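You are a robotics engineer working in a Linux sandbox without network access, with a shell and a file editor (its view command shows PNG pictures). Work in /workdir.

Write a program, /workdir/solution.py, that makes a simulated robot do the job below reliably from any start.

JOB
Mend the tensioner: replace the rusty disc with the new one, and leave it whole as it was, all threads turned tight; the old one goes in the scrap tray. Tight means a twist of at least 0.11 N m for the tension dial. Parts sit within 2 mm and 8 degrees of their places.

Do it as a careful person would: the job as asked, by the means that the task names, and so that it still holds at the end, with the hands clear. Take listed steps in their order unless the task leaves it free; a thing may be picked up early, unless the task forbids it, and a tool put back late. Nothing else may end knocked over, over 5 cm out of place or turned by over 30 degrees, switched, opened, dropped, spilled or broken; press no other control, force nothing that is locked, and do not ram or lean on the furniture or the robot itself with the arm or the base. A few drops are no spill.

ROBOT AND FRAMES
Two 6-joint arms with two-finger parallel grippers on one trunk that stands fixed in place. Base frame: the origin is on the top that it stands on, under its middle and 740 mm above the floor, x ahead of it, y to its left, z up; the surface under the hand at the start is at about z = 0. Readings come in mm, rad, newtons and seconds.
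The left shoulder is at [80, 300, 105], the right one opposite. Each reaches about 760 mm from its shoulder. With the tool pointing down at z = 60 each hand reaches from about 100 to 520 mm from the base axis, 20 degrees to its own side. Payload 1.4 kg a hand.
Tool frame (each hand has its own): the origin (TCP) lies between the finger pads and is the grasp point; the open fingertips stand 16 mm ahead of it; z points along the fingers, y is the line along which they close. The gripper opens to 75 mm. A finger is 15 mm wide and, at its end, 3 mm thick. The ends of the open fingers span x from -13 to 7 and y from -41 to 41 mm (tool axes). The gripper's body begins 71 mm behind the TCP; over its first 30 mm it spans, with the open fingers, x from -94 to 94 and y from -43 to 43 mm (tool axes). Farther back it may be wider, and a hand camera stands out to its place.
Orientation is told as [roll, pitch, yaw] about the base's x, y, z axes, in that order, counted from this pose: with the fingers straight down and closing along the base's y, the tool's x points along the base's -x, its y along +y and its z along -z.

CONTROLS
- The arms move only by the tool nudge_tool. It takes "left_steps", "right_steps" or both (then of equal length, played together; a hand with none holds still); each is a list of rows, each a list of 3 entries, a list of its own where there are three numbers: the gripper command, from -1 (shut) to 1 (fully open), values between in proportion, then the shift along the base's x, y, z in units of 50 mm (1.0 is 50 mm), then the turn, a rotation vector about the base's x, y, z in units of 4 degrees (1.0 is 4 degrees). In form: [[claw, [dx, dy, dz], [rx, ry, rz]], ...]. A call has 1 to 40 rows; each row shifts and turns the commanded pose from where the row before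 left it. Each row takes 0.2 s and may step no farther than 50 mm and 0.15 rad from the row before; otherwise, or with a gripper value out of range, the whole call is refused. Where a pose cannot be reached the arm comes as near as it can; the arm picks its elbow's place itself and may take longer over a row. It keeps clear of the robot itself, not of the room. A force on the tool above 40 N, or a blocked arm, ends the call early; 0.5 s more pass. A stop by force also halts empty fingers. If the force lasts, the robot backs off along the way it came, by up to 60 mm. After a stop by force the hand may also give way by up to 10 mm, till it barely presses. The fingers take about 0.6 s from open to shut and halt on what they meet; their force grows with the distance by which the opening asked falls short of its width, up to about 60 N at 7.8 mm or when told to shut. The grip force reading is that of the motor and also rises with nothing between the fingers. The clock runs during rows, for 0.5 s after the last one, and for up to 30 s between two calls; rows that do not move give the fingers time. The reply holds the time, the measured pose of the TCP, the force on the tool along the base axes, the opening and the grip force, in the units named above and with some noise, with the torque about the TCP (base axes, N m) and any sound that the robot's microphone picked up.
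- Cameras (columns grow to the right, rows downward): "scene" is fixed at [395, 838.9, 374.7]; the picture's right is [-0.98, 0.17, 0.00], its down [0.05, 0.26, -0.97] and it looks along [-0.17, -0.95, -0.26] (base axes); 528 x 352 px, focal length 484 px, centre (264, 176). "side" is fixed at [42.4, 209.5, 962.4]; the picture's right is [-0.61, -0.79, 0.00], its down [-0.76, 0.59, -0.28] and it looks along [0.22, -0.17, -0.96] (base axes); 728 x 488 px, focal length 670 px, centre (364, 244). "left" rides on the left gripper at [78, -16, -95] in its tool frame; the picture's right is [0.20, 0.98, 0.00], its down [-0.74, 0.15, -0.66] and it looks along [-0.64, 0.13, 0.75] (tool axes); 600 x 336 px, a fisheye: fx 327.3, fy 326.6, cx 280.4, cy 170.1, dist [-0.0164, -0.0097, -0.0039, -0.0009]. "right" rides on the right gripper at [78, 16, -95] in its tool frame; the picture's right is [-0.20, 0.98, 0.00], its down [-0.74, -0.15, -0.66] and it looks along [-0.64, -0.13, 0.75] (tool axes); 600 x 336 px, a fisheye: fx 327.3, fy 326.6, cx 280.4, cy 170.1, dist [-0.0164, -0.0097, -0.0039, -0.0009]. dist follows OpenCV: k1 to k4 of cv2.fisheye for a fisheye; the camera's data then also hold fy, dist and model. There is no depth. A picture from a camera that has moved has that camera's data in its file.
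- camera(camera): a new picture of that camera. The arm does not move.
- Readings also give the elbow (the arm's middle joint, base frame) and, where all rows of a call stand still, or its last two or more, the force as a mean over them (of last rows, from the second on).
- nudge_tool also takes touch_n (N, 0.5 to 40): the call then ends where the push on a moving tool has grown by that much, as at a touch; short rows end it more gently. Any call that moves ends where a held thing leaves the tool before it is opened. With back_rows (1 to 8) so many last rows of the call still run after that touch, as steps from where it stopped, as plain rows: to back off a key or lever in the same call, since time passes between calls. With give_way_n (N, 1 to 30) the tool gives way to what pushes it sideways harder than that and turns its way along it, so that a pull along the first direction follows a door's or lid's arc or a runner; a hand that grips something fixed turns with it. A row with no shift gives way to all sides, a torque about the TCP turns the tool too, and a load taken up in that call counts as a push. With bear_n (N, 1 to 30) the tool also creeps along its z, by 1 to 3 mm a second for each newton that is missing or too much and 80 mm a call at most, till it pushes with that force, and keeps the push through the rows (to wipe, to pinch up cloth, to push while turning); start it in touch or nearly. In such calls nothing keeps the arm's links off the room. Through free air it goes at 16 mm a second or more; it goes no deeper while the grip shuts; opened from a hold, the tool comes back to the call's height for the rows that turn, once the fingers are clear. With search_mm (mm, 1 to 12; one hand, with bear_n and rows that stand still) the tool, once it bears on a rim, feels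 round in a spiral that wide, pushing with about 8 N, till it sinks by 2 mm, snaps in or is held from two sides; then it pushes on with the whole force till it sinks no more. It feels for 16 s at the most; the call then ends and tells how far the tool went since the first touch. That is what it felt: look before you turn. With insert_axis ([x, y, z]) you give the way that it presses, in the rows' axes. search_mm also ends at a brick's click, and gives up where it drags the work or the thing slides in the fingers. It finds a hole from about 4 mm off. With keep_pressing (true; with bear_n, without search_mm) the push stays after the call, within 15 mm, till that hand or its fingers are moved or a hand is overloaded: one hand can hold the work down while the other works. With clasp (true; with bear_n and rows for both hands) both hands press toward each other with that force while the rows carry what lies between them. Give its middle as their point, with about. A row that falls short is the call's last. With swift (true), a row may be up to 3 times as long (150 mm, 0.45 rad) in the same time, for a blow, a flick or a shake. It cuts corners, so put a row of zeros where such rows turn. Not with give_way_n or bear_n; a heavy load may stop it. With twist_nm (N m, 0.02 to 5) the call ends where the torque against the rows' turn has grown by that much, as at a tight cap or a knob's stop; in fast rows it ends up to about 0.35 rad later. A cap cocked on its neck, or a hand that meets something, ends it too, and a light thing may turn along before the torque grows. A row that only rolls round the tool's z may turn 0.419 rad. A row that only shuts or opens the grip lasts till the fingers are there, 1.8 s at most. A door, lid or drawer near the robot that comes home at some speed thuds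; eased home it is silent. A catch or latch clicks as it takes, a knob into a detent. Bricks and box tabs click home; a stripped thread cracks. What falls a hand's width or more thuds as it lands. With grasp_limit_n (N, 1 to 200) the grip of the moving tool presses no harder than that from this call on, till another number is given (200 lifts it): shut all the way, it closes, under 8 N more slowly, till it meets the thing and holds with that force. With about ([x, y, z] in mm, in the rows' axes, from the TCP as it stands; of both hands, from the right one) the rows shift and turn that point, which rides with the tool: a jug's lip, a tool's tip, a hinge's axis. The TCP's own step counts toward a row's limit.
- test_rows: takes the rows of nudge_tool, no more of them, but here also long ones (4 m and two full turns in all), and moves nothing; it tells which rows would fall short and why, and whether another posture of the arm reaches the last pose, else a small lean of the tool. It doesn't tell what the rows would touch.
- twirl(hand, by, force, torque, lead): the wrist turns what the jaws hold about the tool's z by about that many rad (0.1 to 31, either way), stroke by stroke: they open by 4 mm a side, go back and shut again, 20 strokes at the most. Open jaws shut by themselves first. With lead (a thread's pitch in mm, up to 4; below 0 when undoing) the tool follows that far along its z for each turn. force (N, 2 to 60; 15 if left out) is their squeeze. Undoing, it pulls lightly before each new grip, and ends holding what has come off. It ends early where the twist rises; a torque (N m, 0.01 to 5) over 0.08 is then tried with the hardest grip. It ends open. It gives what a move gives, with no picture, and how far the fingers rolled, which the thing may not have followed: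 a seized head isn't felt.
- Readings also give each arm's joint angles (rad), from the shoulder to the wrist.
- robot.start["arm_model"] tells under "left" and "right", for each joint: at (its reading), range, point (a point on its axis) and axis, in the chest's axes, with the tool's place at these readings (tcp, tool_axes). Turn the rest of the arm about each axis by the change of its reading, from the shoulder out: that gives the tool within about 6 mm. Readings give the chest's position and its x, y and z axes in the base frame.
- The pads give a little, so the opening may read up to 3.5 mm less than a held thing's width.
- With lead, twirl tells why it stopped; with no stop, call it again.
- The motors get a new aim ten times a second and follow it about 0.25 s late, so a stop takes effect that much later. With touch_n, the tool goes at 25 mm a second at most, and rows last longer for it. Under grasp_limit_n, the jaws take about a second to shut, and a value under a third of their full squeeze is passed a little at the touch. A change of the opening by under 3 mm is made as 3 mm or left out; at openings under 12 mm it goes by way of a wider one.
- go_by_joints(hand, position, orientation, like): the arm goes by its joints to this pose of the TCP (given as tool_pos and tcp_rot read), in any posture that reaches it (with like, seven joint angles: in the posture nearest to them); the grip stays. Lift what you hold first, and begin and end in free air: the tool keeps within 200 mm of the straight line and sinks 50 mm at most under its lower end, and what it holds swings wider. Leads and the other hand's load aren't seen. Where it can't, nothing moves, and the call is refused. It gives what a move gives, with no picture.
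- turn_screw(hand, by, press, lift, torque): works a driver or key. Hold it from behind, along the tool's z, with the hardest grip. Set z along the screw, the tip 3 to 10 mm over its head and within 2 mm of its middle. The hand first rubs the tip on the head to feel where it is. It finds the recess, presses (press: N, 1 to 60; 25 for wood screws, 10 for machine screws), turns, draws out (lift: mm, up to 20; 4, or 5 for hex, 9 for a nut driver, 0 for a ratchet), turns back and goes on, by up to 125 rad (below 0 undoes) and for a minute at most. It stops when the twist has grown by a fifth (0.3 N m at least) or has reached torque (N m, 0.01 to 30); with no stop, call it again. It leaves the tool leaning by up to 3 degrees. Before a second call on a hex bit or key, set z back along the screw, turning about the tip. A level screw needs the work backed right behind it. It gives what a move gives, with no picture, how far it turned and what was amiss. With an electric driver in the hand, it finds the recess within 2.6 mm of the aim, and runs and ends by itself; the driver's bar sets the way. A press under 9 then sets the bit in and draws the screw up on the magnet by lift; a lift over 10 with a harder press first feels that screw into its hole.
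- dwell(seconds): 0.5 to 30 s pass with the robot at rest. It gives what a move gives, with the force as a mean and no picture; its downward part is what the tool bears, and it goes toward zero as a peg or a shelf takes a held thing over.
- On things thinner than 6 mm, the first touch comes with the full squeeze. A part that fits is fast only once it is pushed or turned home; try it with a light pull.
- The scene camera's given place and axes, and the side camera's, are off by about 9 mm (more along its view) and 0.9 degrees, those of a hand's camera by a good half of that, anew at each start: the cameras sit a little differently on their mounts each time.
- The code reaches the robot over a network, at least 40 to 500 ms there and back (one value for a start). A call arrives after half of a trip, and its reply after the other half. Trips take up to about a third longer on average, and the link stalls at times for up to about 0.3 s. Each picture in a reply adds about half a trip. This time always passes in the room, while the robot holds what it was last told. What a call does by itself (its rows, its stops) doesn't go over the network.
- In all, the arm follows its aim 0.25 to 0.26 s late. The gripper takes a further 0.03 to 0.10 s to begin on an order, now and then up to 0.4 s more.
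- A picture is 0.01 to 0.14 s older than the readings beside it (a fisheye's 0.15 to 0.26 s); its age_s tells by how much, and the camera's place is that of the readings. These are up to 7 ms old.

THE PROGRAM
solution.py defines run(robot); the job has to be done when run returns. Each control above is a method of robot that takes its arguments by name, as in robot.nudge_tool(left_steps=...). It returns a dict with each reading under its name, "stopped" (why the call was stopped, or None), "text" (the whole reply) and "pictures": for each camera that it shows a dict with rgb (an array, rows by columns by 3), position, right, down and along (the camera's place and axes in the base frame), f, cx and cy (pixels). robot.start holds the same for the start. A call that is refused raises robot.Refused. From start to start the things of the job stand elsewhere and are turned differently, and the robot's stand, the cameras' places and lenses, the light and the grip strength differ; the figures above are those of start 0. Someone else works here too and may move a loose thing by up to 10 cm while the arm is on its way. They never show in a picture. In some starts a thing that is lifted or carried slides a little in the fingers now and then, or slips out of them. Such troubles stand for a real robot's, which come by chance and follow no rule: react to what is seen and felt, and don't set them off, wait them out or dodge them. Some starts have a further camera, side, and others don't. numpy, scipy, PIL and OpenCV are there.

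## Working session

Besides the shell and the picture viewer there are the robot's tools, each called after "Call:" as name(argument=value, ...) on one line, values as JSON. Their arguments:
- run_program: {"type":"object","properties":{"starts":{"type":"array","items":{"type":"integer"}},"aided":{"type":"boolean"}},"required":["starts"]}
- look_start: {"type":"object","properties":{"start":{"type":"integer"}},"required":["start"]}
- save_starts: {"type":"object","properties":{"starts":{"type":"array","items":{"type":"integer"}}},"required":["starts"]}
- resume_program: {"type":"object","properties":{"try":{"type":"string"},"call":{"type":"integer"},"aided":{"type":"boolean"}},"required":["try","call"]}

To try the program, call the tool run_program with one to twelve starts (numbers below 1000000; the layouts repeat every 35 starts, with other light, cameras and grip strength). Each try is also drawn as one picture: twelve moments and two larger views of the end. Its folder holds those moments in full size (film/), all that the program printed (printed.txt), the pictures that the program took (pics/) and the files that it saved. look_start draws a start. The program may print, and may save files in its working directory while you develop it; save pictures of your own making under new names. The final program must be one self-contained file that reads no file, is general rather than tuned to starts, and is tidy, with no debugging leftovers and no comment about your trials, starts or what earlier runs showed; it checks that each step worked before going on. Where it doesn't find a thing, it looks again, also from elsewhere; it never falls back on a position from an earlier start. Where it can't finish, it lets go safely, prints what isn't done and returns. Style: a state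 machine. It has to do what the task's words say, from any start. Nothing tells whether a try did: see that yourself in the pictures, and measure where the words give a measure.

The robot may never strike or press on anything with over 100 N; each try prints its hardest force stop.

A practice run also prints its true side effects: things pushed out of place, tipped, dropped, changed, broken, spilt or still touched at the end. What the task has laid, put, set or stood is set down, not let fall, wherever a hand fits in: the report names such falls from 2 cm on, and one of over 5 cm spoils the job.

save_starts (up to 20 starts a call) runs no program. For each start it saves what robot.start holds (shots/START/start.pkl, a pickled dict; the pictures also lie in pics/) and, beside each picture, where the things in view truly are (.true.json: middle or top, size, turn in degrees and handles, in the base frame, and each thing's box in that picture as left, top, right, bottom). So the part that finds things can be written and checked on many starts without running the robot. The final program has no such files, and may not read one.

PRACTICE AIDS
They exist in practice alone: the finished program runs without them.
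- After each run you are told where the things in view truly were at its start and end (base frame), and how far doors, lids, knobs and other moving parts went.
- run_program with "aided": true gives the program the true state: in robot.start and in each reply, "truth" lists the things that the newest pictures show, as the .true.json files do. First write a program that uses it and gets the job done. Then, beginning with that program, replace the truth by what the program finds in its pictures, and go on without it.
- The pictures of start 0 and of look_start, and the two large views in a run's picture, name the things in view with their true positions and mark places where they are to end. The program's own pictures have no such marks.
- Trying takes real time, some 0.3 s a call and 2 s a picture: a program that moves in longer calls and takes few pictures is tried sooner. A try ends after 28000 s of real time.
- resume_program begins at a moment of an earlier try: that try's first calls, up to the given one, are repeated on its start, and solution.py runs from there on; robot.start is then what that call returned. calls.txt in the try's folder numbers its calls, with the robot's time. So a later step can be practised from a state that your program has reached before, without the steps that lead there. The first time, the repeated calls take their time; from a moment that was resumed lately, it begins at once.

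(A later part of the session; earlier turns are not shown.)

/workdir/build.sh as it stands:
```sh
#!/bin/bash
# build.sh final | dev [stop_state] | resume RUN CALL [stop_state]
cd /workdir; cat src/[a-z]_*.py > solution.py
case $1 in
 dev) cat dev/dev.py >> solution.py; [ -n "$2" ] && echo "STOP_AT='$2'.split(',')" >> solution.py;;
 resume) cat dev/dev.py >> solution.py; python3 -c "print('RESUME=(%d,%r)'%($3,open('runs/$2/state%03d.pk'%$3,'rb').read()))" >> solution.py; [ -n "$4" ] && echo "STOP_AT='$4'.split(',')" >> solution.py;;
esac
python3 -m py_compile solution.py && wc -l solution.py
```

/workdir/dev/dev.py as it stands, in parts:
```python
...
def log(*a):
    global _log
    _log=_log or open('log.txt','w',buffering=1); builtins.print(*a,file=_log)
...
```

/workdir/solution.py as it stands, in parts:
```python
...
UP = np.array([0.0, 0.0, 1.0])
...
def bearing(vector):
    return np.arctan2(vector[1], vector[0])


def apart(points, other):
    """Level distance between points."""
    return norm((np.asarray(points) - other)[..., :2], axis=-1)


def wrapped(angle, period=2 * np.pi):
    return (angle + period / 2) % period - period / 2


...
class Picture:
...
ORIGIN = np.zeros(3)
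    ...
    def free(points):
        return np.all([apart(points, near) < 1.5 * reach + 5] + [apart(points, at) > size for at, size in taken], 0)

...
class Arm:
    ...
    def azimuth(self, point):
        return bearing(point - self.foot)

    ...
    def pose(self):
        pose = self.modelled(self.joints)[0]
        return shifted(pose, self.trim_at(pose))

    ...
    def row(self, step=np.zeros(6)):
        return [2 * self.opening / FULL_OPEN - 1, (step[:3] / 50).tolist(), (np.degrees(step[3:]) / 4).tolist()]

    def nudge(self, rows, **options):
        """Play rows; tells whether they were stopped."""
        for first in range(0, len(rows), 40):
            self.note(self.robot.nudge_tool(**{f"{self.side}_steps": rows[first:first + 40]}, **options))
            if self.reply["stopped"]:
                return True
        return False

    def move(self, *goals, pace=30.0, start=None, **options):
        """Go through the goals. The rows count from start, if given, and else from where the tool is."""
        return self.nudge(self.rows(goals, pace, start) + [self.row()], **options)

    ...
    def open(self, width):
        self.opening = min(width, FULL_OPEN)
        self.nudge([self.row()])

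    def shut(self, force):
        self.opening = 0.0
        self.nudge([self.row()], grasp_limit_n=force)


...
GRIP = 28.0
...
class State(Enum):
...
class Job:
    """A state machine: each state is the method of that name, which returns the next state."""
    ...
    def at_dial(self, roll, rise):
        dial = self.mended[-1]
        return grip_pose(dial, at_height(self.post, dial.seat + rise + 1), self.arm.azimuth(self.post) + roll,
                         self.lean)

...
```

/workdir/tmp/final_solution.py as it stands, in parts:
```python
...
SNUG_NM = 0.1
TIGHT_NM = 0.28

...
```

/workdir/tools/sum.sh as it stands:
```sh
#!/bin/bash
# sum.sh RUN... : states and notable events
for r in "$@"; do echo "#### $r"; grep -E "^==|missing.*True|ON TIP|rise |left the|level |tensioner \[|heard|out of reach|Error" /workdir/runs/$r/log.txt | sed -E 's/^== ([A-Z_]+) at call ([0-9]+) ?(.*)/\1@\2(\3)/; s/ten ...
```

Call:
resume_program(try="051_start109", call=436, aided=true)

```text
start 109: the program ran to its end; ended at 710 s after 47 calls; force stops 0; side effects: none; picture: runs/053_start109/film.png
truly, at the start (base frame, mm): 
truly, at the end (base frame, mm): felt washer middle [275.0, 162.0, 44.0], turned -90.0 degrees; new disc middle [275.0, 162.0, 51.0], turned 150.0 degrees; disc middle [275.0, 162.0, 61.0], turned -90.0 degrees; release collar middle [275.0, 162.0, 70.0], turned -90.0 degrees; tension spring middle [275.0, 162.0, 82.0], turned -88.0 degrees; spring collar middle [275.0, 162.0, 94.0], turned -89.0 degrees; felt washer middle [275.0, 78.0, 44.0], turned -90.0 degrees; disc middle [275.0, 78.0, 51.0], turned -90.0 degrees; disc middle [275.0, 78.0, 61.0], turned -90.0 degrees; release collar middle [275.0, 78.0, 70.0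], turned -90.0 degrees; tension spring middle [275.0, 78.0, 82.0], turned -90.0 degrees; spring collar middle [275.0, 78.0, 94.0], turned -90.0 degrees; tension dial middle [275.0, 162.0, 106.0], turned 19.0 degrees; tension dial middle [275.0, 78.0, 106.0], turned -90.0 degrees; rusty disc middle [307.0, -112.0, 9.0], turned -117.0 degrees; scrap tray top [305.0, -110.0, 4.0], turned -90.0 degrees
The tensioner is mended.
```

```bash
cd /workdir && cp tmp/final_solution.py solution.py && grep -E "EXP|Error|Trace" runs/053_start109/log.txt | cut -c1-300
```

```text
EXP start [{'name': 'tension dial', 'centre': [275.0, 162.0, 106.0], 'size': [32.0, 32.0, 16.0], 'yaw': -24.0, 'tilt': 0, 'foot_top_z': [98.0, 114.0]}]
EXP tighten 0.02 rolled -0.2 Tz 0.07
EXP tighten 0.04 rolled -1.1 Tz 0.21
EXP tighten 0.06 rolled -3.0 Tz 0.24
EXP tighten 0.09 rolled -5.0 Tz 0.37
EXP tighten 0.12 rolled -6.1 Tz 0.41
EXP after tighten [{'name': 'tension dial', 'centre': [275.0, 162.0, 106.0], 'size': [32.0, 32.0, 16.0], 'yaw': -39.0, 'tilt': 0, 'foot_top_z': [98.0, 114.0]}]
EXP undo 0.02 rolled 0.2 Tz -0.05
EXP undo 0.04 rolled 0.4 Tz -0.29
EXP undo 0.06 rolled 2.6 Tz -0.33
EXP undo 0.09 rolled 5.9 Tz -0.36
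EXP undo 0.12 rolled 7.7 Tz -0.15
EXP undo 0.16 rolled 9.9 Tz -0.11
EXP undo 0.22 rolled 12.9 Tz -0.05
EXP undo 0.3 rolled 17.5 Tz -0.04
EXP after undo [{'name': 'tension dial', 'centre': [275.0, 162.0, 106.0], 'size': [32.0, 32.0, 16.0], 'yaw': 19.0, 'tilt': 0, 'foot_top_z': [98.0, 114.0]}]
```

```bash
cd /workdir && grep -lE "crack|strip" runs/*/log.txt runs/*/printed.txt 2>/dev/null | head; grep -hE "crack|strip" runs/*/log.txt runs/*/printed.txt 2>/dev/null | cut -c1-250 | head -5; grep -l twist exp/*; ./build.sh resume 051_start109 436 && cat >> solution.py <<'E'
def _measure(s):
    arm=s.arm; dial=s.mended[-1]
    def angle():
        t=s.robot.camera(camera='scene').get('truth') or []
        t+=s.robot.camera(camera='side').get('truth') or [] if 'side' in s.robot.start['pictures'] else []
        return [x['yaw'] for x in t if x['name']=='tension dial' and apart(np.array(x['centre']),s.post)<20][:1]
    arm.move(s.at_dial(0.8,0)); arm.shut(1.3*GRIP); log('EXP start',angle())
    for nm in (0.28,0.33,0.38,0.43,0.5,0.6,0.7,0.8):
        roll = wrapped(bearing(-arm.pose[:3, 0]) - arm.azimuth(s.post))
        arm.move(s.at_dial(roll - 0.5, -0.1), start=s.at_dial(roll, 0), pace=5, twist_nm=nm)
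        r=arm.reply; log('EXP',nm,'rolled',round(np.degrees(wrapped(bearing(-arm.pose[:3, 0]) - arm.azimuth(s.post))-roll),1),angle(),r['stopped'],[l for l in r['text'].split('\n') if not l.startswith(('left_','right_','chest','time'))])
    arm.open(48)
    return State.DONE
Job.retreat=_measure
E
```

```text
exp/e8.py
exp/e9.py
1733 solution.py
```

Call:
resume_program(try="051_start109", call=436, aided=true)

```text
start 109: the program ran to its end; ended at 700 s after 21 calls; force stops 0; side effects: none; picture: runs/054_start109/film.png
truly, at the start (base frame, mm): 
truly, at the end (base frame, mm): felt washer middle [275.0, 162.0, 44.0], turned -90.0 degrees; new disc middle [275.0, 162.0, 51.0], turned 150.0 degrees; disc middle [275.0, 162.0, 61.0], turned -90.0 degrees; release collar middle [275.0, 162.0, 70.0], turned -90.0 degrees; tension spring middle [275.0, 162.0, 82.0], turned -90.0 degrees; spring collar middle [275.0, 162.0, 94.0], turned -91.0 degrees; felt washer middle [275.0, 78.0, 44.0], turned -90.0 degrees; disc middle [275.0, 78.0, 51.0], turned -90.0 degrees; disc middle [275.0, 78.0, 61.0], turned -90.0 degrees; release collar middle [275.0, 78.0, 70.0], turned -90.0 degrees; tension spring middle [275.0, 78.0, 82.0], turned -90.0 degrees; spring collar middle [275.0, 78.0, 94.0], turned -90.0 degrees; tension dial middle [275.0, 162.0, 106.0], turned -53.0 degrees; tension dial middle [275.0, 78.0, 106.0], turned -90.0 degrees; rusty disc middle [307.0, -112.0, 9.0], turned -117.0 degrees; scrap tray top [305.0, -110.0, 4.0], turned -90.0 degrees
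The tensioner is mended.
```

```bash
cd /workdir && cp tmp/final_solution.py solution.py && grep -E "EXP|Error|Trace" runs/054_start109/log.txt | cut -c1-420
```

```text
EXP start [-24.0]
EXP 0.28 rolled -0.9 [-25.0] stopped in row 4 (left hand): the torque grew by the amount asked; the commanded pose is now the measured one ["left joints allow a turn about the tool's z of: [2.967, -1.396]", 'stopped in row 4 (left hand): the torque grew by the amount asked; the commanded pose is now the measured one']
EXP 0.33 rolled -3.0 [-28.0] stopped in row 6 (left hand): the torque grew by the amount asked; the commanded pose is now the measured one ["left joints allow a turn about the tool's z of: [2.967, -1.396]", 'stopped in row 6 (left hand): the torque grew by the amount asked; the commanded pose is now the measured one']
EXP 0.38 rolled -3.4 [-31.0] stopped in row 6 (left hand): the torque grew by the amount asked; the commanded pose is now the measured one ["left joints allow a turn about the tool's z of: [2.793, -1.396]", 'stopped in row 6 (left hand): the torque grew by the amount asked; the commanded pose is now the measured one']
EXP 0.43 rolled -3.7 [-35.0] stopped in row 7 (left hand): the torque grew by the amount asked; the commanded pose is now the measured one ["left joints allow a turn about the tool's z of: [2.793, -1.571]", 'stopped in row 7 (left hand): the torque grew by the amount asked; the commanded pose is now the measured one']
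EXP 0.5 rolled -4.1 [-39.0] stopped in row 8 (left hand): the torque grew by the amount asked; the commanded pose is now the measured one ["left joints allow a turn about the tool's z of: [2.618, -1.571]", 'stopped in row 8 (left hand): the torque grew by the amount asked; the commanded pose is now the measured one']
EXP 0.6 rolled -4.4 [-43.0] stopped in row 8 (left hand): the torque grew by the amount asked; the commanded pose is now the measured one ["left joints allow a turn about the tool's z of: [2.618, -1.571]", 'stopped in row 8 (left hand): the torque grew by the amount asked; the commanded pose is now the measured one']
EXP 0.7 rolled -25.1 [-48.0] None ["left joints allow a turn about the tool's z of: [2.094, -2.094]"]
EXP 0.8 rolled -29.7 [-53.0] None ["left joints allow a turn about the tool's z of: [1.571, -2.618]"]
```

```bash
cd /workdir && ./build.sh dev && cat > exp/twist.py <<'E'

# practice only: measure the twist that the finished dial holds
_retreat=Job.retreat
def _measure(s):
    arm=s.arm; dial=s.mended[-1]
    if not s.tight: return _retreat(s)
    def angle():
        t=arm.robot.camera(camera=arm.side).get('truth') or []
        for c in('scene','side'):
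            if c in s.robot.start['pictures']: t+=s.robot.camera(camera=c).get('truth') or []
        return [x['yaw'] for x in t if x['name']=='tension dial' and apart(np.array(x['centre']),s.post)<20][:1]
    roll=lambda: wrapped(bearing(-arm.pose[:3, 0]) - arm.azimuth(s.post))
    tz=lambda: arm.reply[arm.side+'_wrist_torque'][2]
    arm.move(s.at_dial(0.9,0)); free=[]
    for i in range(4):
        arm.nudge([arm.row(np.r_[ORIGIN,-0.03*UP])]*2+[arm.row()]*2); free.append(tz())
    arm.shut(1.3*GRIP); log('EXP free',free,'start',angle()); r0=roll(); out=[]
    for step in (0.02,0.03,0.04,0.04,0.04,0.04,0.04,0.04):
        arm.nudge([arm.row(np.r_[ORIGIN,-step/2*UP])]*2+[arm.row()]*2); out.append((round(float(np.degrees(r0-roll())),1),tz()))
    log('EXP static',out,angle()); out=[]
    for nm in (0.45,0.55,0.7):
        r=roll(); arm.move(s.at_dial(r - 0.4, -0.1), start=s.at_dial(r, 0), pace=5, twist_nm=nm)
        out.append((nm,round(float(np.degrees(r0-roll())),1),bool(arm.reply['stopped']),angle(),'crack' in arm.reply['text']))
    log('EXP stops',out); arm.open(48)
    return _retreat(s)
Job.retreat=_measure
E
cat exp/twist.py >> solution.py
```

```text
1732 solution.py
```

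Call:
run_program(starts=[19,20,23,26,27,28,30,33], aided=true)

```text
start 19: the program ran to its end; ended at 777 s after 477 calls; force stops 0; side effects: none; picture: runs/055_start19/film.png
truly, at the start (base frame, mm): 
truly, at the end (base frame, mm): 
The tensioner is mended.

start 20: the program ran to its end; ended at 698 s after 426 calls; force stops 0; side effects: none; picture: runs/055_start20/film.png
truly, at the start (base frame, mm): 
truly, at the end (base frame, mm): new disc middle [225.0, 212.0, 51.0], turned 136.0 degrees; disc middle [225.0, 212.0, 61.0], turned -109.0 degrees; release collar middle [225.0, 212.0, 70.0], turned -91.0 degrees; tension spring middle [224.0, 212.0, 82.0], turned -90.0 degrees; spring collar middle [225.0, 212.0, 94.0], turned -91.0 degrees; felt washer middle [225.0, 128.0, 44.0], turned -90.0 degrees; disc middle [225.0, 128.0, 51.0], turned -90.0 degrees; disc middle [225.0, 128.0, 61.0], turned -90.0 degrees; release collar middle [225.0, 128.0, 70.0], turned -90.0 degrees; tension spring middle [225.0, 128.0, 82.0], turned -90.0 degrees; spring collar middle [225.0, 128.0, 94.0], turned -90.0 degrees; tension dial middle [225.0, 212.0, 106.0], turned -66.0 degrees; tension dial middle [225.0, 128.0, 106.0], turned -90.0 degrees; rusty disc middle [257.0, -63.0, 9.0], turned -122.0 degrees; scrap tray top [255.0, -60.0, 4.0], turned -90.0 degrees; thread cone middle [600.0, -325.0, 57.0], turned -20.0 degrees
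The tensioner is mended.

start 23: the program ran to its end; ended at 840 s after 536 calls; force stops 0; side effects: none; picture: runs/055_start23/film.png
truly, at the start (base frame, mm): felt washer middle [309.0, 132.0, 44.0], turned -135.0 degrees; new disc middle [427.0, 261.0, 13.0], turned -170.0 degrees; disc middle [309.0, 132.0, 61.0], turned -135.0 degrees; release collar middle [309.0, 132.0, 70.0], turned -135.0 degrees; tension spring middle [309.0, 132.0, 82.0], turned -135.0 degrees; spring collar middle [309.0, 132.0, 94.0], turned -135.0 degrees; disc middle [250.0, 73.0, 51.0], turned -135.0 degrees; disc middle [250.0, 73.0, 61.0], turned -135.0 degrees; release collar middle [250.0, 73.0, 70.0], turned -135.0 degrees; tension spring middle [250.0, 73.0, 82.0], turned -135.0 degrees; tension dial middle [309.0, 132.0, 106.0], turned -135.0 degrees; tension dial middle [250.0, 73.0, 106.0], turned -135.0 degrees; rusty disc middle [309.0, 132.0, 51.0], turned -135.0 degrees; scrap tray top [138.0, -81.0, 4.0], turned -135.0 degrees; spares rest middle [427.0, 261.0, 8.0], turned -170.0 degrees; leaflet middle [513.0, 28.0, 133.0], turned -144.0 degrees
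truly, at the end (base frame, mm): felt washer middle [309.0, 133.0, 44.0], turned -147.0 degrees; new disc middle [309.0, 132.0, 51.0], turned 102.0 degrees; disc middle [309.0, 133.0, 61.0], turned -156.0 degrees; release collar middle [309.0, 133.0, 70.0], turned -137.0 degrees; tension spring middle [309.0, 132.0, 82.0], turned -140.0 degrees; spring collar middle [309.0, 133.0, 94.0], turned -105.0 degrees; felt washer middle [250.0, 73.0, 44.0], turned -135.0 degrees; disc middle [250.0, 73.0, 51.0], turned -135.0 degrees; disc middle [250.0, 73.0, 61.0], turned -135.0 degrees; release collar middle [250.0, 73.0, 70.0], turned -135.0 degrees; tension spring middle [250.0, 73.0, 82.0], turned -135.0 degrees; spring collar middle [250.0, 73.0, 94.0], turned -135.0 degrees; tension dial middle [309.0, 132.0, 106.0], turned -82.0 degrees; tension dial middle [250.0, 73.0, 106.0], turned -135.0 degrees; rusty disc middle [139.0, -85.0, 9.0], turned 149.0 degrees; scrap tray top [138.0, -81.0, 4.0], turned -135.0 degrees
The tensioner is mended.

start 26: the program ran to its end; ended at 782 s after 473 calls; force stops 0; side effects: none; picture: runs/055_start26/film.png
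truly, at the start (base frame, mm): felt washer middle [309.0, 132.0, 44.0], turned -135.0 degrees; new disc middle [310.0, 316.0, 13.0], turned -118.0 degrees; disc middle [309.0, 132.0, 61.0], turned -135.0 degrees; release collar middle [309.0, 132.0, 70.0], turned -135.0 degrees; tension spring middle [309.0, 132.0, 82.0], turned -135.0 degrees; spring collar middle [309.0, 132.0, 94.0], turned -135.0 degrees; disc middle [250.0, 73.0, 51.0], turned -135.0 degrees; disc middle [250.0, 73.0, 61.0], turned -135.0 degrees; release collar middle [250.0, 73.0, 70.0], turned -135.0 degrees; tension spring middle [250.0, 73.0, 82.0], turned -135.0 degrees; spring collar middle [250.0, 73.0, 94.0], turned -135.0 degrees; tension dial middle [309.0, 132.0, 106.0], turned -135.0 degrees; tension dial middle [250.0, 73.0, 106.0], turned -135.0 degrees; rusty disc middle [309.0, 132.0, 51.0], turned -135.0 degrees; scrap tray top [138.0, -81.0, 4.0], turned -135.0 degrees; spares rest middle [310.0, 316.0, 8.0], turned -118.0 degrees
truly, at the end (base frame, mm): felt washer middle [309.0, 132.0, 44.0], turned -134.0 degrees; new disc middle [309.0, 132.0, 51.0], turned 144.0 degrees; disc middle [309.0, 133.0, 61.0], turned -136.0 degrees; release collar middle [309.0, 133.0, 70.0], turned -139.0 degrees; tension spring middle [309.0, 133.0, 82.0], turned -140.0 degrees; spring collar middle [309.0, 133.0, 94.0], turned -138.0 degrees; felt washer middle [250.0, 73.0, 44.0], turned -135.0 degrees; disc middle [250.0, 73.0, 51.0], turned -135.0 degrees; disc middle [250.0, 73.0, 61.0], turned -135.0 degrees; release collar middle [250.0, 73.0, 70.0], turned -135.0 degrees; tension spring middle [250.0, 73.0, 82.0], turned -135.0 degrees; spring collar middle [250.0, 73.0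, 94.0], turned -135.0 degrees; tension dial middle [309.0, 132.0, 106.0], turned -98.0 degrees; tension dial middle [250.0, 73.0, 106.0], turned -135.0 degrees; rusty disc middle [139.0, -84.0, 9.0], turned 139.0 degrees; scrap tray top [138.0, -81.0, 4.0], turned -135.0 degrees
The tensioner is mended.

start 27: the program ran to its end; ended at 897 s after 633 calls; force stops 0; side effects: none; picture: runs/055_start27/film.png
truly, at the start (base frame, mm): 
truly, at the end (base frame, mm): 
The tensioner is mended.

start 28: the program ran to its end; ended at 758 s after 476 calls; force stops 0; side effects: none; picture: runs/055_start28/film.png
truly, at the start (base frame, mm): 
truly, at the end (base frame, mm): felt washer middle [309.0, 133.0, 44.0], turned -155.0 degrees; new disc middle [309.0, 132.0, 51.0], turned 127.0 degrees; disc middle [309.0, 133.0, 61.0], turned -151.0 degrees; release collar middle [309.0, 133.0, 70.0], turned -136.0 degrees; tension spring middle [309.0, 132.0, 82.0], turned -137.0 degrees; spring collar middle [309.0, 133.0, 94.0], turned -137.0 degrees; felt washer middle [250.0, 73.0, 44.0], turned -135.0 degrees; disc middle [250.0, 73.0, 51.0], turned -135.0 degrees; disc middle [250.0, 73.0, 61.0], turned -135.0 degrees; release collar middle [250.0, 73.0, 70.0], turned -135.0 degrees; tension spring middle [250.0, 73.0, 82.0], turned -135.0 degrees; spring collar middle [250.0, 73.0, 94.0], turned -135.0 degrees; tension dial middle [309.0, 132.0, 106.0], turned -58.0 degrees; tension dial middle [250.0, 73.0, 106.0], turned -135.0 degrees; rusty disc middle [139.0, -85.0, 9.0], turned 118.0 degrees; scrap tray top [138.0, -81.0, 4.0], turned -135.0 degrees
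The tensioner is mended.

start 30: the program ran to its end; ended at 797 s after 491 calls; force stops 0; side effects: none; picture: runs/055_start30/film.png
truly, at the start (base frame, mm): 
truly, at the end (base frame, mm): felt washer middle [309.0, 132.0, 44.0], turned -146.0 degrees; new disc middle [309.0, 133.0, 51.0], turned -174.0 degrees; disc middle [309.0, 132.0, 61.0], turned -107.0 degrees; release collar middle [309.0, 133.0, 70.0], turned -137.0 degrees; tension spring middle [309.0, 133.0, 82.0], turned -138.0 degrees; spring collar middle [309.0, 132.0, 94.0], turned -140.0 degrees; felt washer middle [250.0, 73.0, 44.0], turned -135.0 degrees; disc middle [250.0, 73.0, 51.0], turned -135.0 degrees; disc middle [250.0, 73.0, 61.0], turned -135.0 degrees; release collar middle [250.0, 73.0, 70.0], turned -135.0 degrees; tension spring middle [250.0, 73.0, 82.0], turned -135.0 degrees; spring collar middle [250.0, 73.0, 94.0], turned -135.0 degrees; tension dial middle [309.0, 132.0, 106.0], turned -100.0 degrees; tension dial middle [250.0, 73.0, 106.0], turned -135.0 degrees; rusty disc middle [139.0, -85.0, 9.0], turned 129.0 degrees; scrap tray top [138.0, -81.0, 4.0], turned -135.0 degrees
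The tensioner is mended.

start 33: the program ran to its end; ended at 751 s after 515 calls; force stops 0; side effects: none; picture: runs/055_start33/film.png
truly, at the start (base frame, mm): 
truly, at the end (base frame, mm): felt washer middle [309.0, 133.0, 44.0], turned -167.0 degrees; new disc middle [309.0, 132.0, 51.0], turned 167.0 degrees; disc middle [309.0, 132.0, 61.0], turned -166.0 degrees; release collar middle [309.0, 133.0, 70.0], turned -136.0 degrees; tension spring middle [309.0, 133.0, 82.0], turned -159.0 degrees; spring collar middle [309.0, 133.0, 94.0], turned -138.0 degrees; felt washer middle [250.0, 73.0, 44.0], turned -135.0 degrees; disc middle [250.0, 73.0, 51.0], turned -135.0 degrees; disc middle [250.0, 73.0, 61.0], turned -135.0 degrees; release collar middle [250.0, 73.0, 70.0], turned -135.0 degrees; tension spring middle [250.0, 73.0, 82.0], turned -135.0 degrees; spring collar middle [250.0, 73.0, 94.0], turned -135.0 degrees; tension dial middle [309.0, 132.0, 106.0], turned -96.0 degrees; tension dial middle [250.0, 73.0, 106.0], turned -135.0 degrees; leaflet middle [508.0, 22.0, 133.0], turned -145.0 degrees; spares rest middle [376.0, 248.0, 8.0], turned -108.0 degrees
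The tensioner is mended.
```

```bash
cd /workdir && cp tmp/final_solution.py solution.py && for r in runs/055_*; do echo "## $r recover $(grep -c '== RECOVER' $r/log.txt)"; grep -E "EXP|Error|Trace" $r/log.txt | cut -c1-260; done
```

```text
## runs/055_start19 recover 1
EXP free [0.0, 0.0, -0.01, -0.01] start []
EXP static [(0.2, 0.1), (0.7, 0.19), (2.6, 0.27), (4.9, 0.29), (7.2, 0.28), (8.7, 0.34), (11.2, 0.34), (13.1, 0.45)] []
EXP stops [(0.45, 35.7, False, [], False), (0.55, 56.2, False, [], False), (0.7, 82.1, False, [], False)]
## runs/055_start20 recover 0
EXP free [0.03, 0.0, 0.0, -0.04] start [-26.0]
EXP static [(0.1, 0.06), (0.5, 0.22), (2.5, 0.24), (4.8, 0.28), (6.8, 0.33), (8.8, 0.4), (11.0, 0.38), (13.3, 0.37)] [-36.0]
EXP stops [(0.45, 35.9, False, [-41.0], False), (0.55, 56.0, False, [-59.0], False), (0.7, 80.5, False, [-66.0], False)]
## runs/055_start23 recover 1
EXP free [0.02, 0.02, -0.02, 0.03] start [-47.0]
EXP static [(0.1, 0.03), (1.4, 0.15), (2.9, 0.13), (4.9, 0.23), (7.3, 0.22), (9.1, 0.28), (11.5, 0.26), (13.6, 0.34)] [-55.0]
EXP stops [(0.45, 34.2, False, [-73.0], False), (0.55, 59.8, False, [-82.0], False), (0.7, 81.5, False, [-82.0], False)]
## runs/055_start26 recover 0
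EXP free [0.02, 0.0, 0.01, 0.01] start [-71.0]
EXP static [(0.2, 0.07), (0.7, 0.22), (2.6, 0.22), (5.2, 0.24), (7.0, 0.31), (9.0, 0.32), (11.1, 0.35), (13.1, 0.38)] [-82.0]
EXP stops [(0.45, 36.2, False, [-97.0], False), (0.55, 58.6, False, [-98.0], False), (0.7, 83.2, False, [-98.0], False)]
## runs/055_start27 recover 0
EXP free [0.03, 0.03, 0.01, 0.03] start []
EXP static [(0.1, 0.11), (0.5, 0.23), (2.4, 0.31), (4.4, 0.31), (6.6, 0.33), (8.7, 0.42), (10.5, 0.42), (13.0, 0.43)] []
EXP stops [(0.45, 35.4, False, [], False), (0.55, 58.8, False, [], False), (0.7, 84.0, False, [], False)]
## runs/055_start28 recover 0
EXP free [-0.01, -0.02, 0.06, 0.01] start [-32.0]
EXP static [(0.1, 0.11), (0.5, 0.23), (2.8, 0.24), (4.4, 0.31), (6.6, 0.28), (8.6, 0.39), (10.5, 0.44), (12.9, 0.44)] [-44.0]
EXP stops [(0.45, 37.2, False, [-52.0], False), (0.55, 58.3, False, [-57.0], False), (0.7, 81.6, False, [-58.0], False)]
## runs/055_start30 recover 0
EXP free [0.02, -0.04, -0.01, 0.0] start [-71.0]
EXP static [(0.1, 0.08), (0.6, 0.17), (2.2, 0.32), (4.4, 0.32), (6.3, 0.34), (8.7, 0.39), (10.5, 0.42), (12.9, 0.47)] [-82.0]
EXP stops [(0.45, 30.5, True, [-99.0], False), (0.55, 30.4, True, [-99.0], False), (0.7, 52.2, False, [-100.0], False)]
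## runs/055_start33 recover 0
EXP free [0.0, 0.0, 0.01, 0.04] start [-73.0]
EXP static [(0.2, 0.04), (0.5, 0.24), (2.3, 0.27), (4.3, 0.33), (6.6, 0.33), (8.8, 0.35), (10.7, 0.43), (12.6, 0.52)] [-83.0]
EXP stops [(0.45, 36.7, False, [-95.0], False), (0.55, 57.8, False, [-96.0], False), (0.7, 83.2, False, [-96.0], False)]
```

```bash
cd /workdir && for s in 23 26; do grep -B9 -A7 "== TIGHTEN" runs/055_start$s/log.txt | cut -c1-200; echo; done; tools/sum.sh 055_start23 055_start27 055_start19
```

```text
  #483 t756.7 l n23 [315.3 127.4 118.3] tilt [-0.3 -0.4] F [-0.7, -0.6, -0.3] Tz 0.01 w 30.4 twist_nm=0.1 
  #484 t757.8 l n1 [316.1 128.4 118.2] tilt [ 0.1 -0.1] F [-0.1, -0.9, 0.4] Tz 0.0 w 48.3 
  #485 t763.0 l n23 [316.7 132.5 117.8] tilt [-0.8 -0.6] F [0.8, 0.0, -0.8] Tz -0.03 w 48.3 
  #486 t765.3 l n1 [317.6 131.6 118.1] tilt [-0.5 -0.8] F [-0.6, 0.1, -0.2] Tz -0.01 w 31.0 grasp_limit_n=14.0 
  #487 t769.2 l n23 [317.6 127.  117.9] tilt [-0.5 -0.8] F [-0.7, 1.1, -0.3] Tz -0.05 w 31.0 twist_nm=0.1 row 14 (left hand): the torque grew by the amount asked; the com
  #488 t770.2 l n1 [317.7 126.9 117.9] tilt [-0.4 -0.7] F [0.8, -0.5, -0.7] Tz 0.0 w 48.0 
  #489 t771.6 l n3 [316.1 128.3 117.7] tilt [-0.4 -0.2] F [0.2, 0.1, -0.1] Tz -0.01 w 48.0 
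    #490 look tens 145 tcp-post [  0.18  -1.65 117.32] trim [ 0.6 -1.1 -0.5][-0.1 -0.1 -0.2]
    rise dial 0.15 54 0.96
== TIGHTEN at call 490 
  #491 t774.2 l n8 [315.9 130.7 117.6] tilt [-0.3  0.5] F [0.0, -0.3, 0.0] Tz -0.02 w 48.0 
  #492 t775.6 l n1 [315.3 129.3 117.6] tilt [-0.3  0.1] F [-0.9, 1.0, -0.6] Tz -0.03 w 30.4 grasp_limit_n=36.4 
  #493 t781.1 l n38 [315.2 128.3 117.6] tilt [-0.6 -0.3] F [-0.1, 0.9, 0.2] Tz 0.0 w 30.4 twist_nm=0.28 row 13 (left hand): the torque grew by the amount asked; the com
  #494 t782.5 l n38 [315.3 128.4 117.7] tilt [-0.6 -0.4] F [0.0, 0.1, 0.1] Tz -0.03 w 30.4 twist_nm=0.28 row 3 (left hand): the torque grew by the amount asked; the comm
  #495 t783.6 l n1 [315.4 128.5 117.6] tilt [-0.6 -0.4] F [0.1, -0.2, -0.4] Tz -0.01 w 48.3 
  #496 t785.5 l n6 [316.3 129.4 118.1] tilt [ 0.3 -0.1] F [0.8, 0.0, -0.2] Tz 0.02 w 48.3 
    #497 look tens 149 tcp-post [  1.12   1.14 118.17] trim [ 1.2  0.3 -0.4][ 0.1 -0.1  0.2]

  #420 t699.5 l n23 [313.5 131.9 117.5] tilt [0.2 0.1] F [2.4, 0.2, 0.8] Tz 0.05 w 30.6 twist_nm=0.1 
  #421 t701.1 l n1 [313.3 131.8 117.5] tilt [0.2 0.2] F [0.1, -0.4, -0.3] Tz -0.03 w 47.6 
  #422 t706.5 l n23 [311.3 129.  116.8] tilt [0.6 0.2] F [0.0, 0.6, -0.8] Tz 0.03 w 47.6 
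  #423 t708.6 l n1 [311.3 129.  116.9] tilt [0.7 0.2] F [-0.5, -1.1, 0.2] Tz 0.01 w 31.3 grasp_limit_n=14.0 
  #424 t712.1 l n23 [310.5 132.7 116.9] tilt [0.1 0. ] F [0.7, 0.1, 0.0] Tz -0.01 w 31.0 twist_nm=0.1 row 13 (left hand): the torque grew by the amount asked; the com
  #425 t713.3 l n1 [310.1 132.4 117.1] tilt [-0.2 -0. ] F [-1.2, 0.0, 0.4] Tz -0.05 w 47.9 
  #426 t714.4 l n2 [312.2 130.8 117.9] tilt [ 0.1 -0.2] F [-0.2, 0.5, -0.3] Tz 0.01 w 47.9 
    #427 look tens 148 tcp-post [ -1.01  -0.83 117.83] trim [ 0.3 -0.4 -0.1][-0.  -0.1 -0.1]
    rise dial 0.04 53 0.95
== TIGHTEN at call 427 
  #428 t717.2 l n8 [314.1 130.7 117.6] tilt [-0.   0.1] F [0.2, 0.1, 0.3] Tz 0.01 w 47.9 
  #429 t718.9 l n1 [314.8 132.2 117.4] tilt [0.  0.2] F [-1.1, -0.8, -0.4] Tz 0.03 w 30.2 grasp_limit_n=36.4 
  #430 t724.0 l n38 [314.6 131.2 117.5] tilt [-0.2  0.1] F [0.4, -0.6, 0.2] Tz 0.0 w 30.2 twist_nm=0.28 row 11 (left hand): the torque grew by the amount asked; the com
  #431 t725.5 l n38 [314.2 130.8 117.5] tilt [-0.2  0.1] F [-0.5, 0.8, 0.3] Tz 0.01 w 30.2 twist_nm=0.28 row 4 (left hand): the torque grew by the amount asked; the comm
  #432 t726.7 l n1 [314.4 131.  117.4] tilt [-0.1  0.1] F [0.5, 0.3, 1.0] Tz 0.01 w 48.2 
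  #433 t728.7 l n6 [312.4 130.6 118.1] tilt [-0.2 -0.1] F [0.0, -1.0, 0.5] Tz 0.0 w 48.2 
    #434 look tens 147 tcp-post [  0.41  -0.02 117.98] trim [ 1.1  0.5 -0.3][ 0.  -0.   0.2]

#### 055_start23
SURVEY@0 CALIBRATE@2 lean 0.0 UNSCREW@18 PARK@79(dial) RECOVER@83(dial) SEARCH@85(dial) GATHER@91 level 0.96 /0.09 TIP_UP@104(dial) level 2.85 /1.59 SEARCH@130(dial) TAKE_OFF@136 PARK@149(spring collar) TAKE_OFF@157 PARK@168(spring) TAKE_OFF@176 PARK@191(release collar) TAKE_OFF@199 missing rusty disc True 15 0.0 SHAKE_OFF@213(upper disc) TAKE_OFF@215 missing rusty disc True 14 0.07 SHAKE_OFF@225(upper disc) TAKE_OFF@227 PARK@238(upper disc) TAKE_OFF@246 SCRAP@261(rusty disc) SEARCH@272(new disc) #274 w74.6 left hand out of reach, approached as far as the arm can:row 5 (row 5: the arm would meet the other arm; short by 21.0 PICK@282(new disc) level 8.23 /8.62 PUT_ON@299(new disc) PICK@309(upper disc) level 0.54 /0.86 PUT_ON@322(upper disc) PICK@330(release collar) level 1.51 /0.42 PUT_ON@349(release collar) PICK@359(spring) level 2.03 /1.7 PUT_ON@376(spring) PICK@390(spring collar) SEARCH@393(spring collar) PICK@396(spring collar) level 2.05 /0.28 PUT_ON@411(spring collar) PICK@421(dial) level 1.51 /0.09 PUT_ON@436(dial) SCREW_ON@445 rise 3.82 56 1.0 rise 0.15 54 0.96 TIGHTEN@490 rise 0.09 54 0.96 RETREAT@530 
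#### 055_start27
SURVEY@0 CALIBRATE@2 lean 0.0 UNSCREW@18 PARK@81(dial) TAKE_OFF@89 PARK@102(spring collar) TAKE_OFF@110 PARK@121(spring) TAKE_OFF@129 PARK@140(release collar) TAKE_OFF@148 missing rusty disc True 14 0.0 SHAKE_OFF@158(upper disc) TAKE_OFF@160 missing rusty disc True 14 0.0 SHAKE_OFF@174(upper disc) TAKE_OFF@176 missing rusty disc True 16 0.0 SHAKE_OFF@190(upper disc) TAKE_OFF@192 missing rusty disc True 14 0.0 SHAKE_OFF@202(upper disc) TAKE_OFF@204 missing rusty disc True 14 0.0 SHAKE_OFF@214(upper disc) TAKE_OFF@216 missing rusty disc True 15 0.0 SHAKE_OFF@226(upper disc) TAKE_OFF@228 missing rusty disc True 14 0.0 SHAKE_OFF@240(upper disc) TAKE_OFF@242 missing rusty disc True 14 0.0 SHAKE_OFF@252(upper disc) TAKE_OFF@254 missing rusty disc True 15 0.0 SHAKE_OFF@264(upper disc) TAKE_OFF@266 missing rusty disc True 14 0.0 SHAKE_OFF@283(upper disc) TAKE_OFF@285 missing rusty disc True 15 0.0 SHAKE_OFF@297(upper disc) TAKE_OFF@299 missing rusty disc True 15 0.0 SHAKE_OFF@309(upper disc) TAKE_OFF@311 missing rusty disc True 15 0.0 SHAKE_OFF@321(upper disc) TAKE_OFF@323 missing rusty disc True 14 0.0 SHAKE_OFF@333(upper disc) TAKE_OFF@335 PARK@346(upper disc) TAKE_OFF@354 SCRAP@365(rusty disc) SEARCH@376(new disc) PICK@379(new disc) level 8.51 /7.98 PUT_ON@394(new disc) PICK@402(upper disc) level 0.37 /-0.17 PUT_ON@417(upper disc) PICK@425(release collar) level 2.31 /1.52 PUT_ON@444(release collar) PICK@452(spring) level 0.18 /-0.65 PUT_ON@471(spring) PICK@481(spring collar) level -0.01 /1.67 PUT_ON@500(spring collar) PICK@512(dial) level 1.57 /0.27 PUT_ON@527(dial) SCREW_ON@536 rise 3.81 55 0.98 rise 0.04 56 1.0 TIGHTEN@587 rise 0.01 56 1.0 RETREAT@627 
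#### 055_start19
SURVEY@0 CALIBRATE@2 lean 0.0 UNSCREW@15 PARK@74(dial) TAKE_OFF@82 PARK@93(spring collar) TAKE_OFF@101 PARK@118(spring) #122 w0.0 row 7 (left hand): the held thing left the tool; the commanded p RECOVER@122(spring) SEARCH@124(spring) TAKE_OFF@130 PARK@141(release collar) TAKE_OFF@149 missing rusty disc True 16 0.0 SHAKE_OFF@159(upper disc) TAKE_OFF@161 PARK@172(upper disc) TAKE_OFF@180 SCRAP@193(rusty disc) SEARCH@204(new disc) PICK@207(new disc) level 6.38 /6.97 PUT_ON@222(new disc) PICK@236(upper disc) level -0.04 /-0.92 PUT_ON@251(upper disc) PICK@261(release collar) level 0.56 /0.17 PUT_ON@280(release collar) PICK@290(spring) level 2.76 /-1.0 PUT_ON@309(spring) PICK@323(spring collar) level -0.09 /-0.61 PUT_ON@340(spring collar) PICK@352(dial) level 0.04 /-1.25 PUT_ON@367(dial) SCREW_ON@380 rise 4.17 54 0.96 rise 0.5 56 1.0 TIGHTEN@431 rise 0.33 56 1.0 RETREAT@471 
```

```bash
cd /workdir && sed -i 's/^TIGHT_NM = 0.28$/TIGHT_NM = 0.33/' src/e_job.py && rm -rf src_v7 && cp -r src src_v7 && ./build.sh final && diff tmp/final_solution.py solution.py; cp solution.py tmp/final_solution.py; md5sum solution.py
```

```text
1612 solution.py
836c836
< TIGHT_NM = 0.28
---
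> TIGHT_NM = 0.33
fe4b69fb9182afaaa0ddd165e69cde1c  solution.py
```

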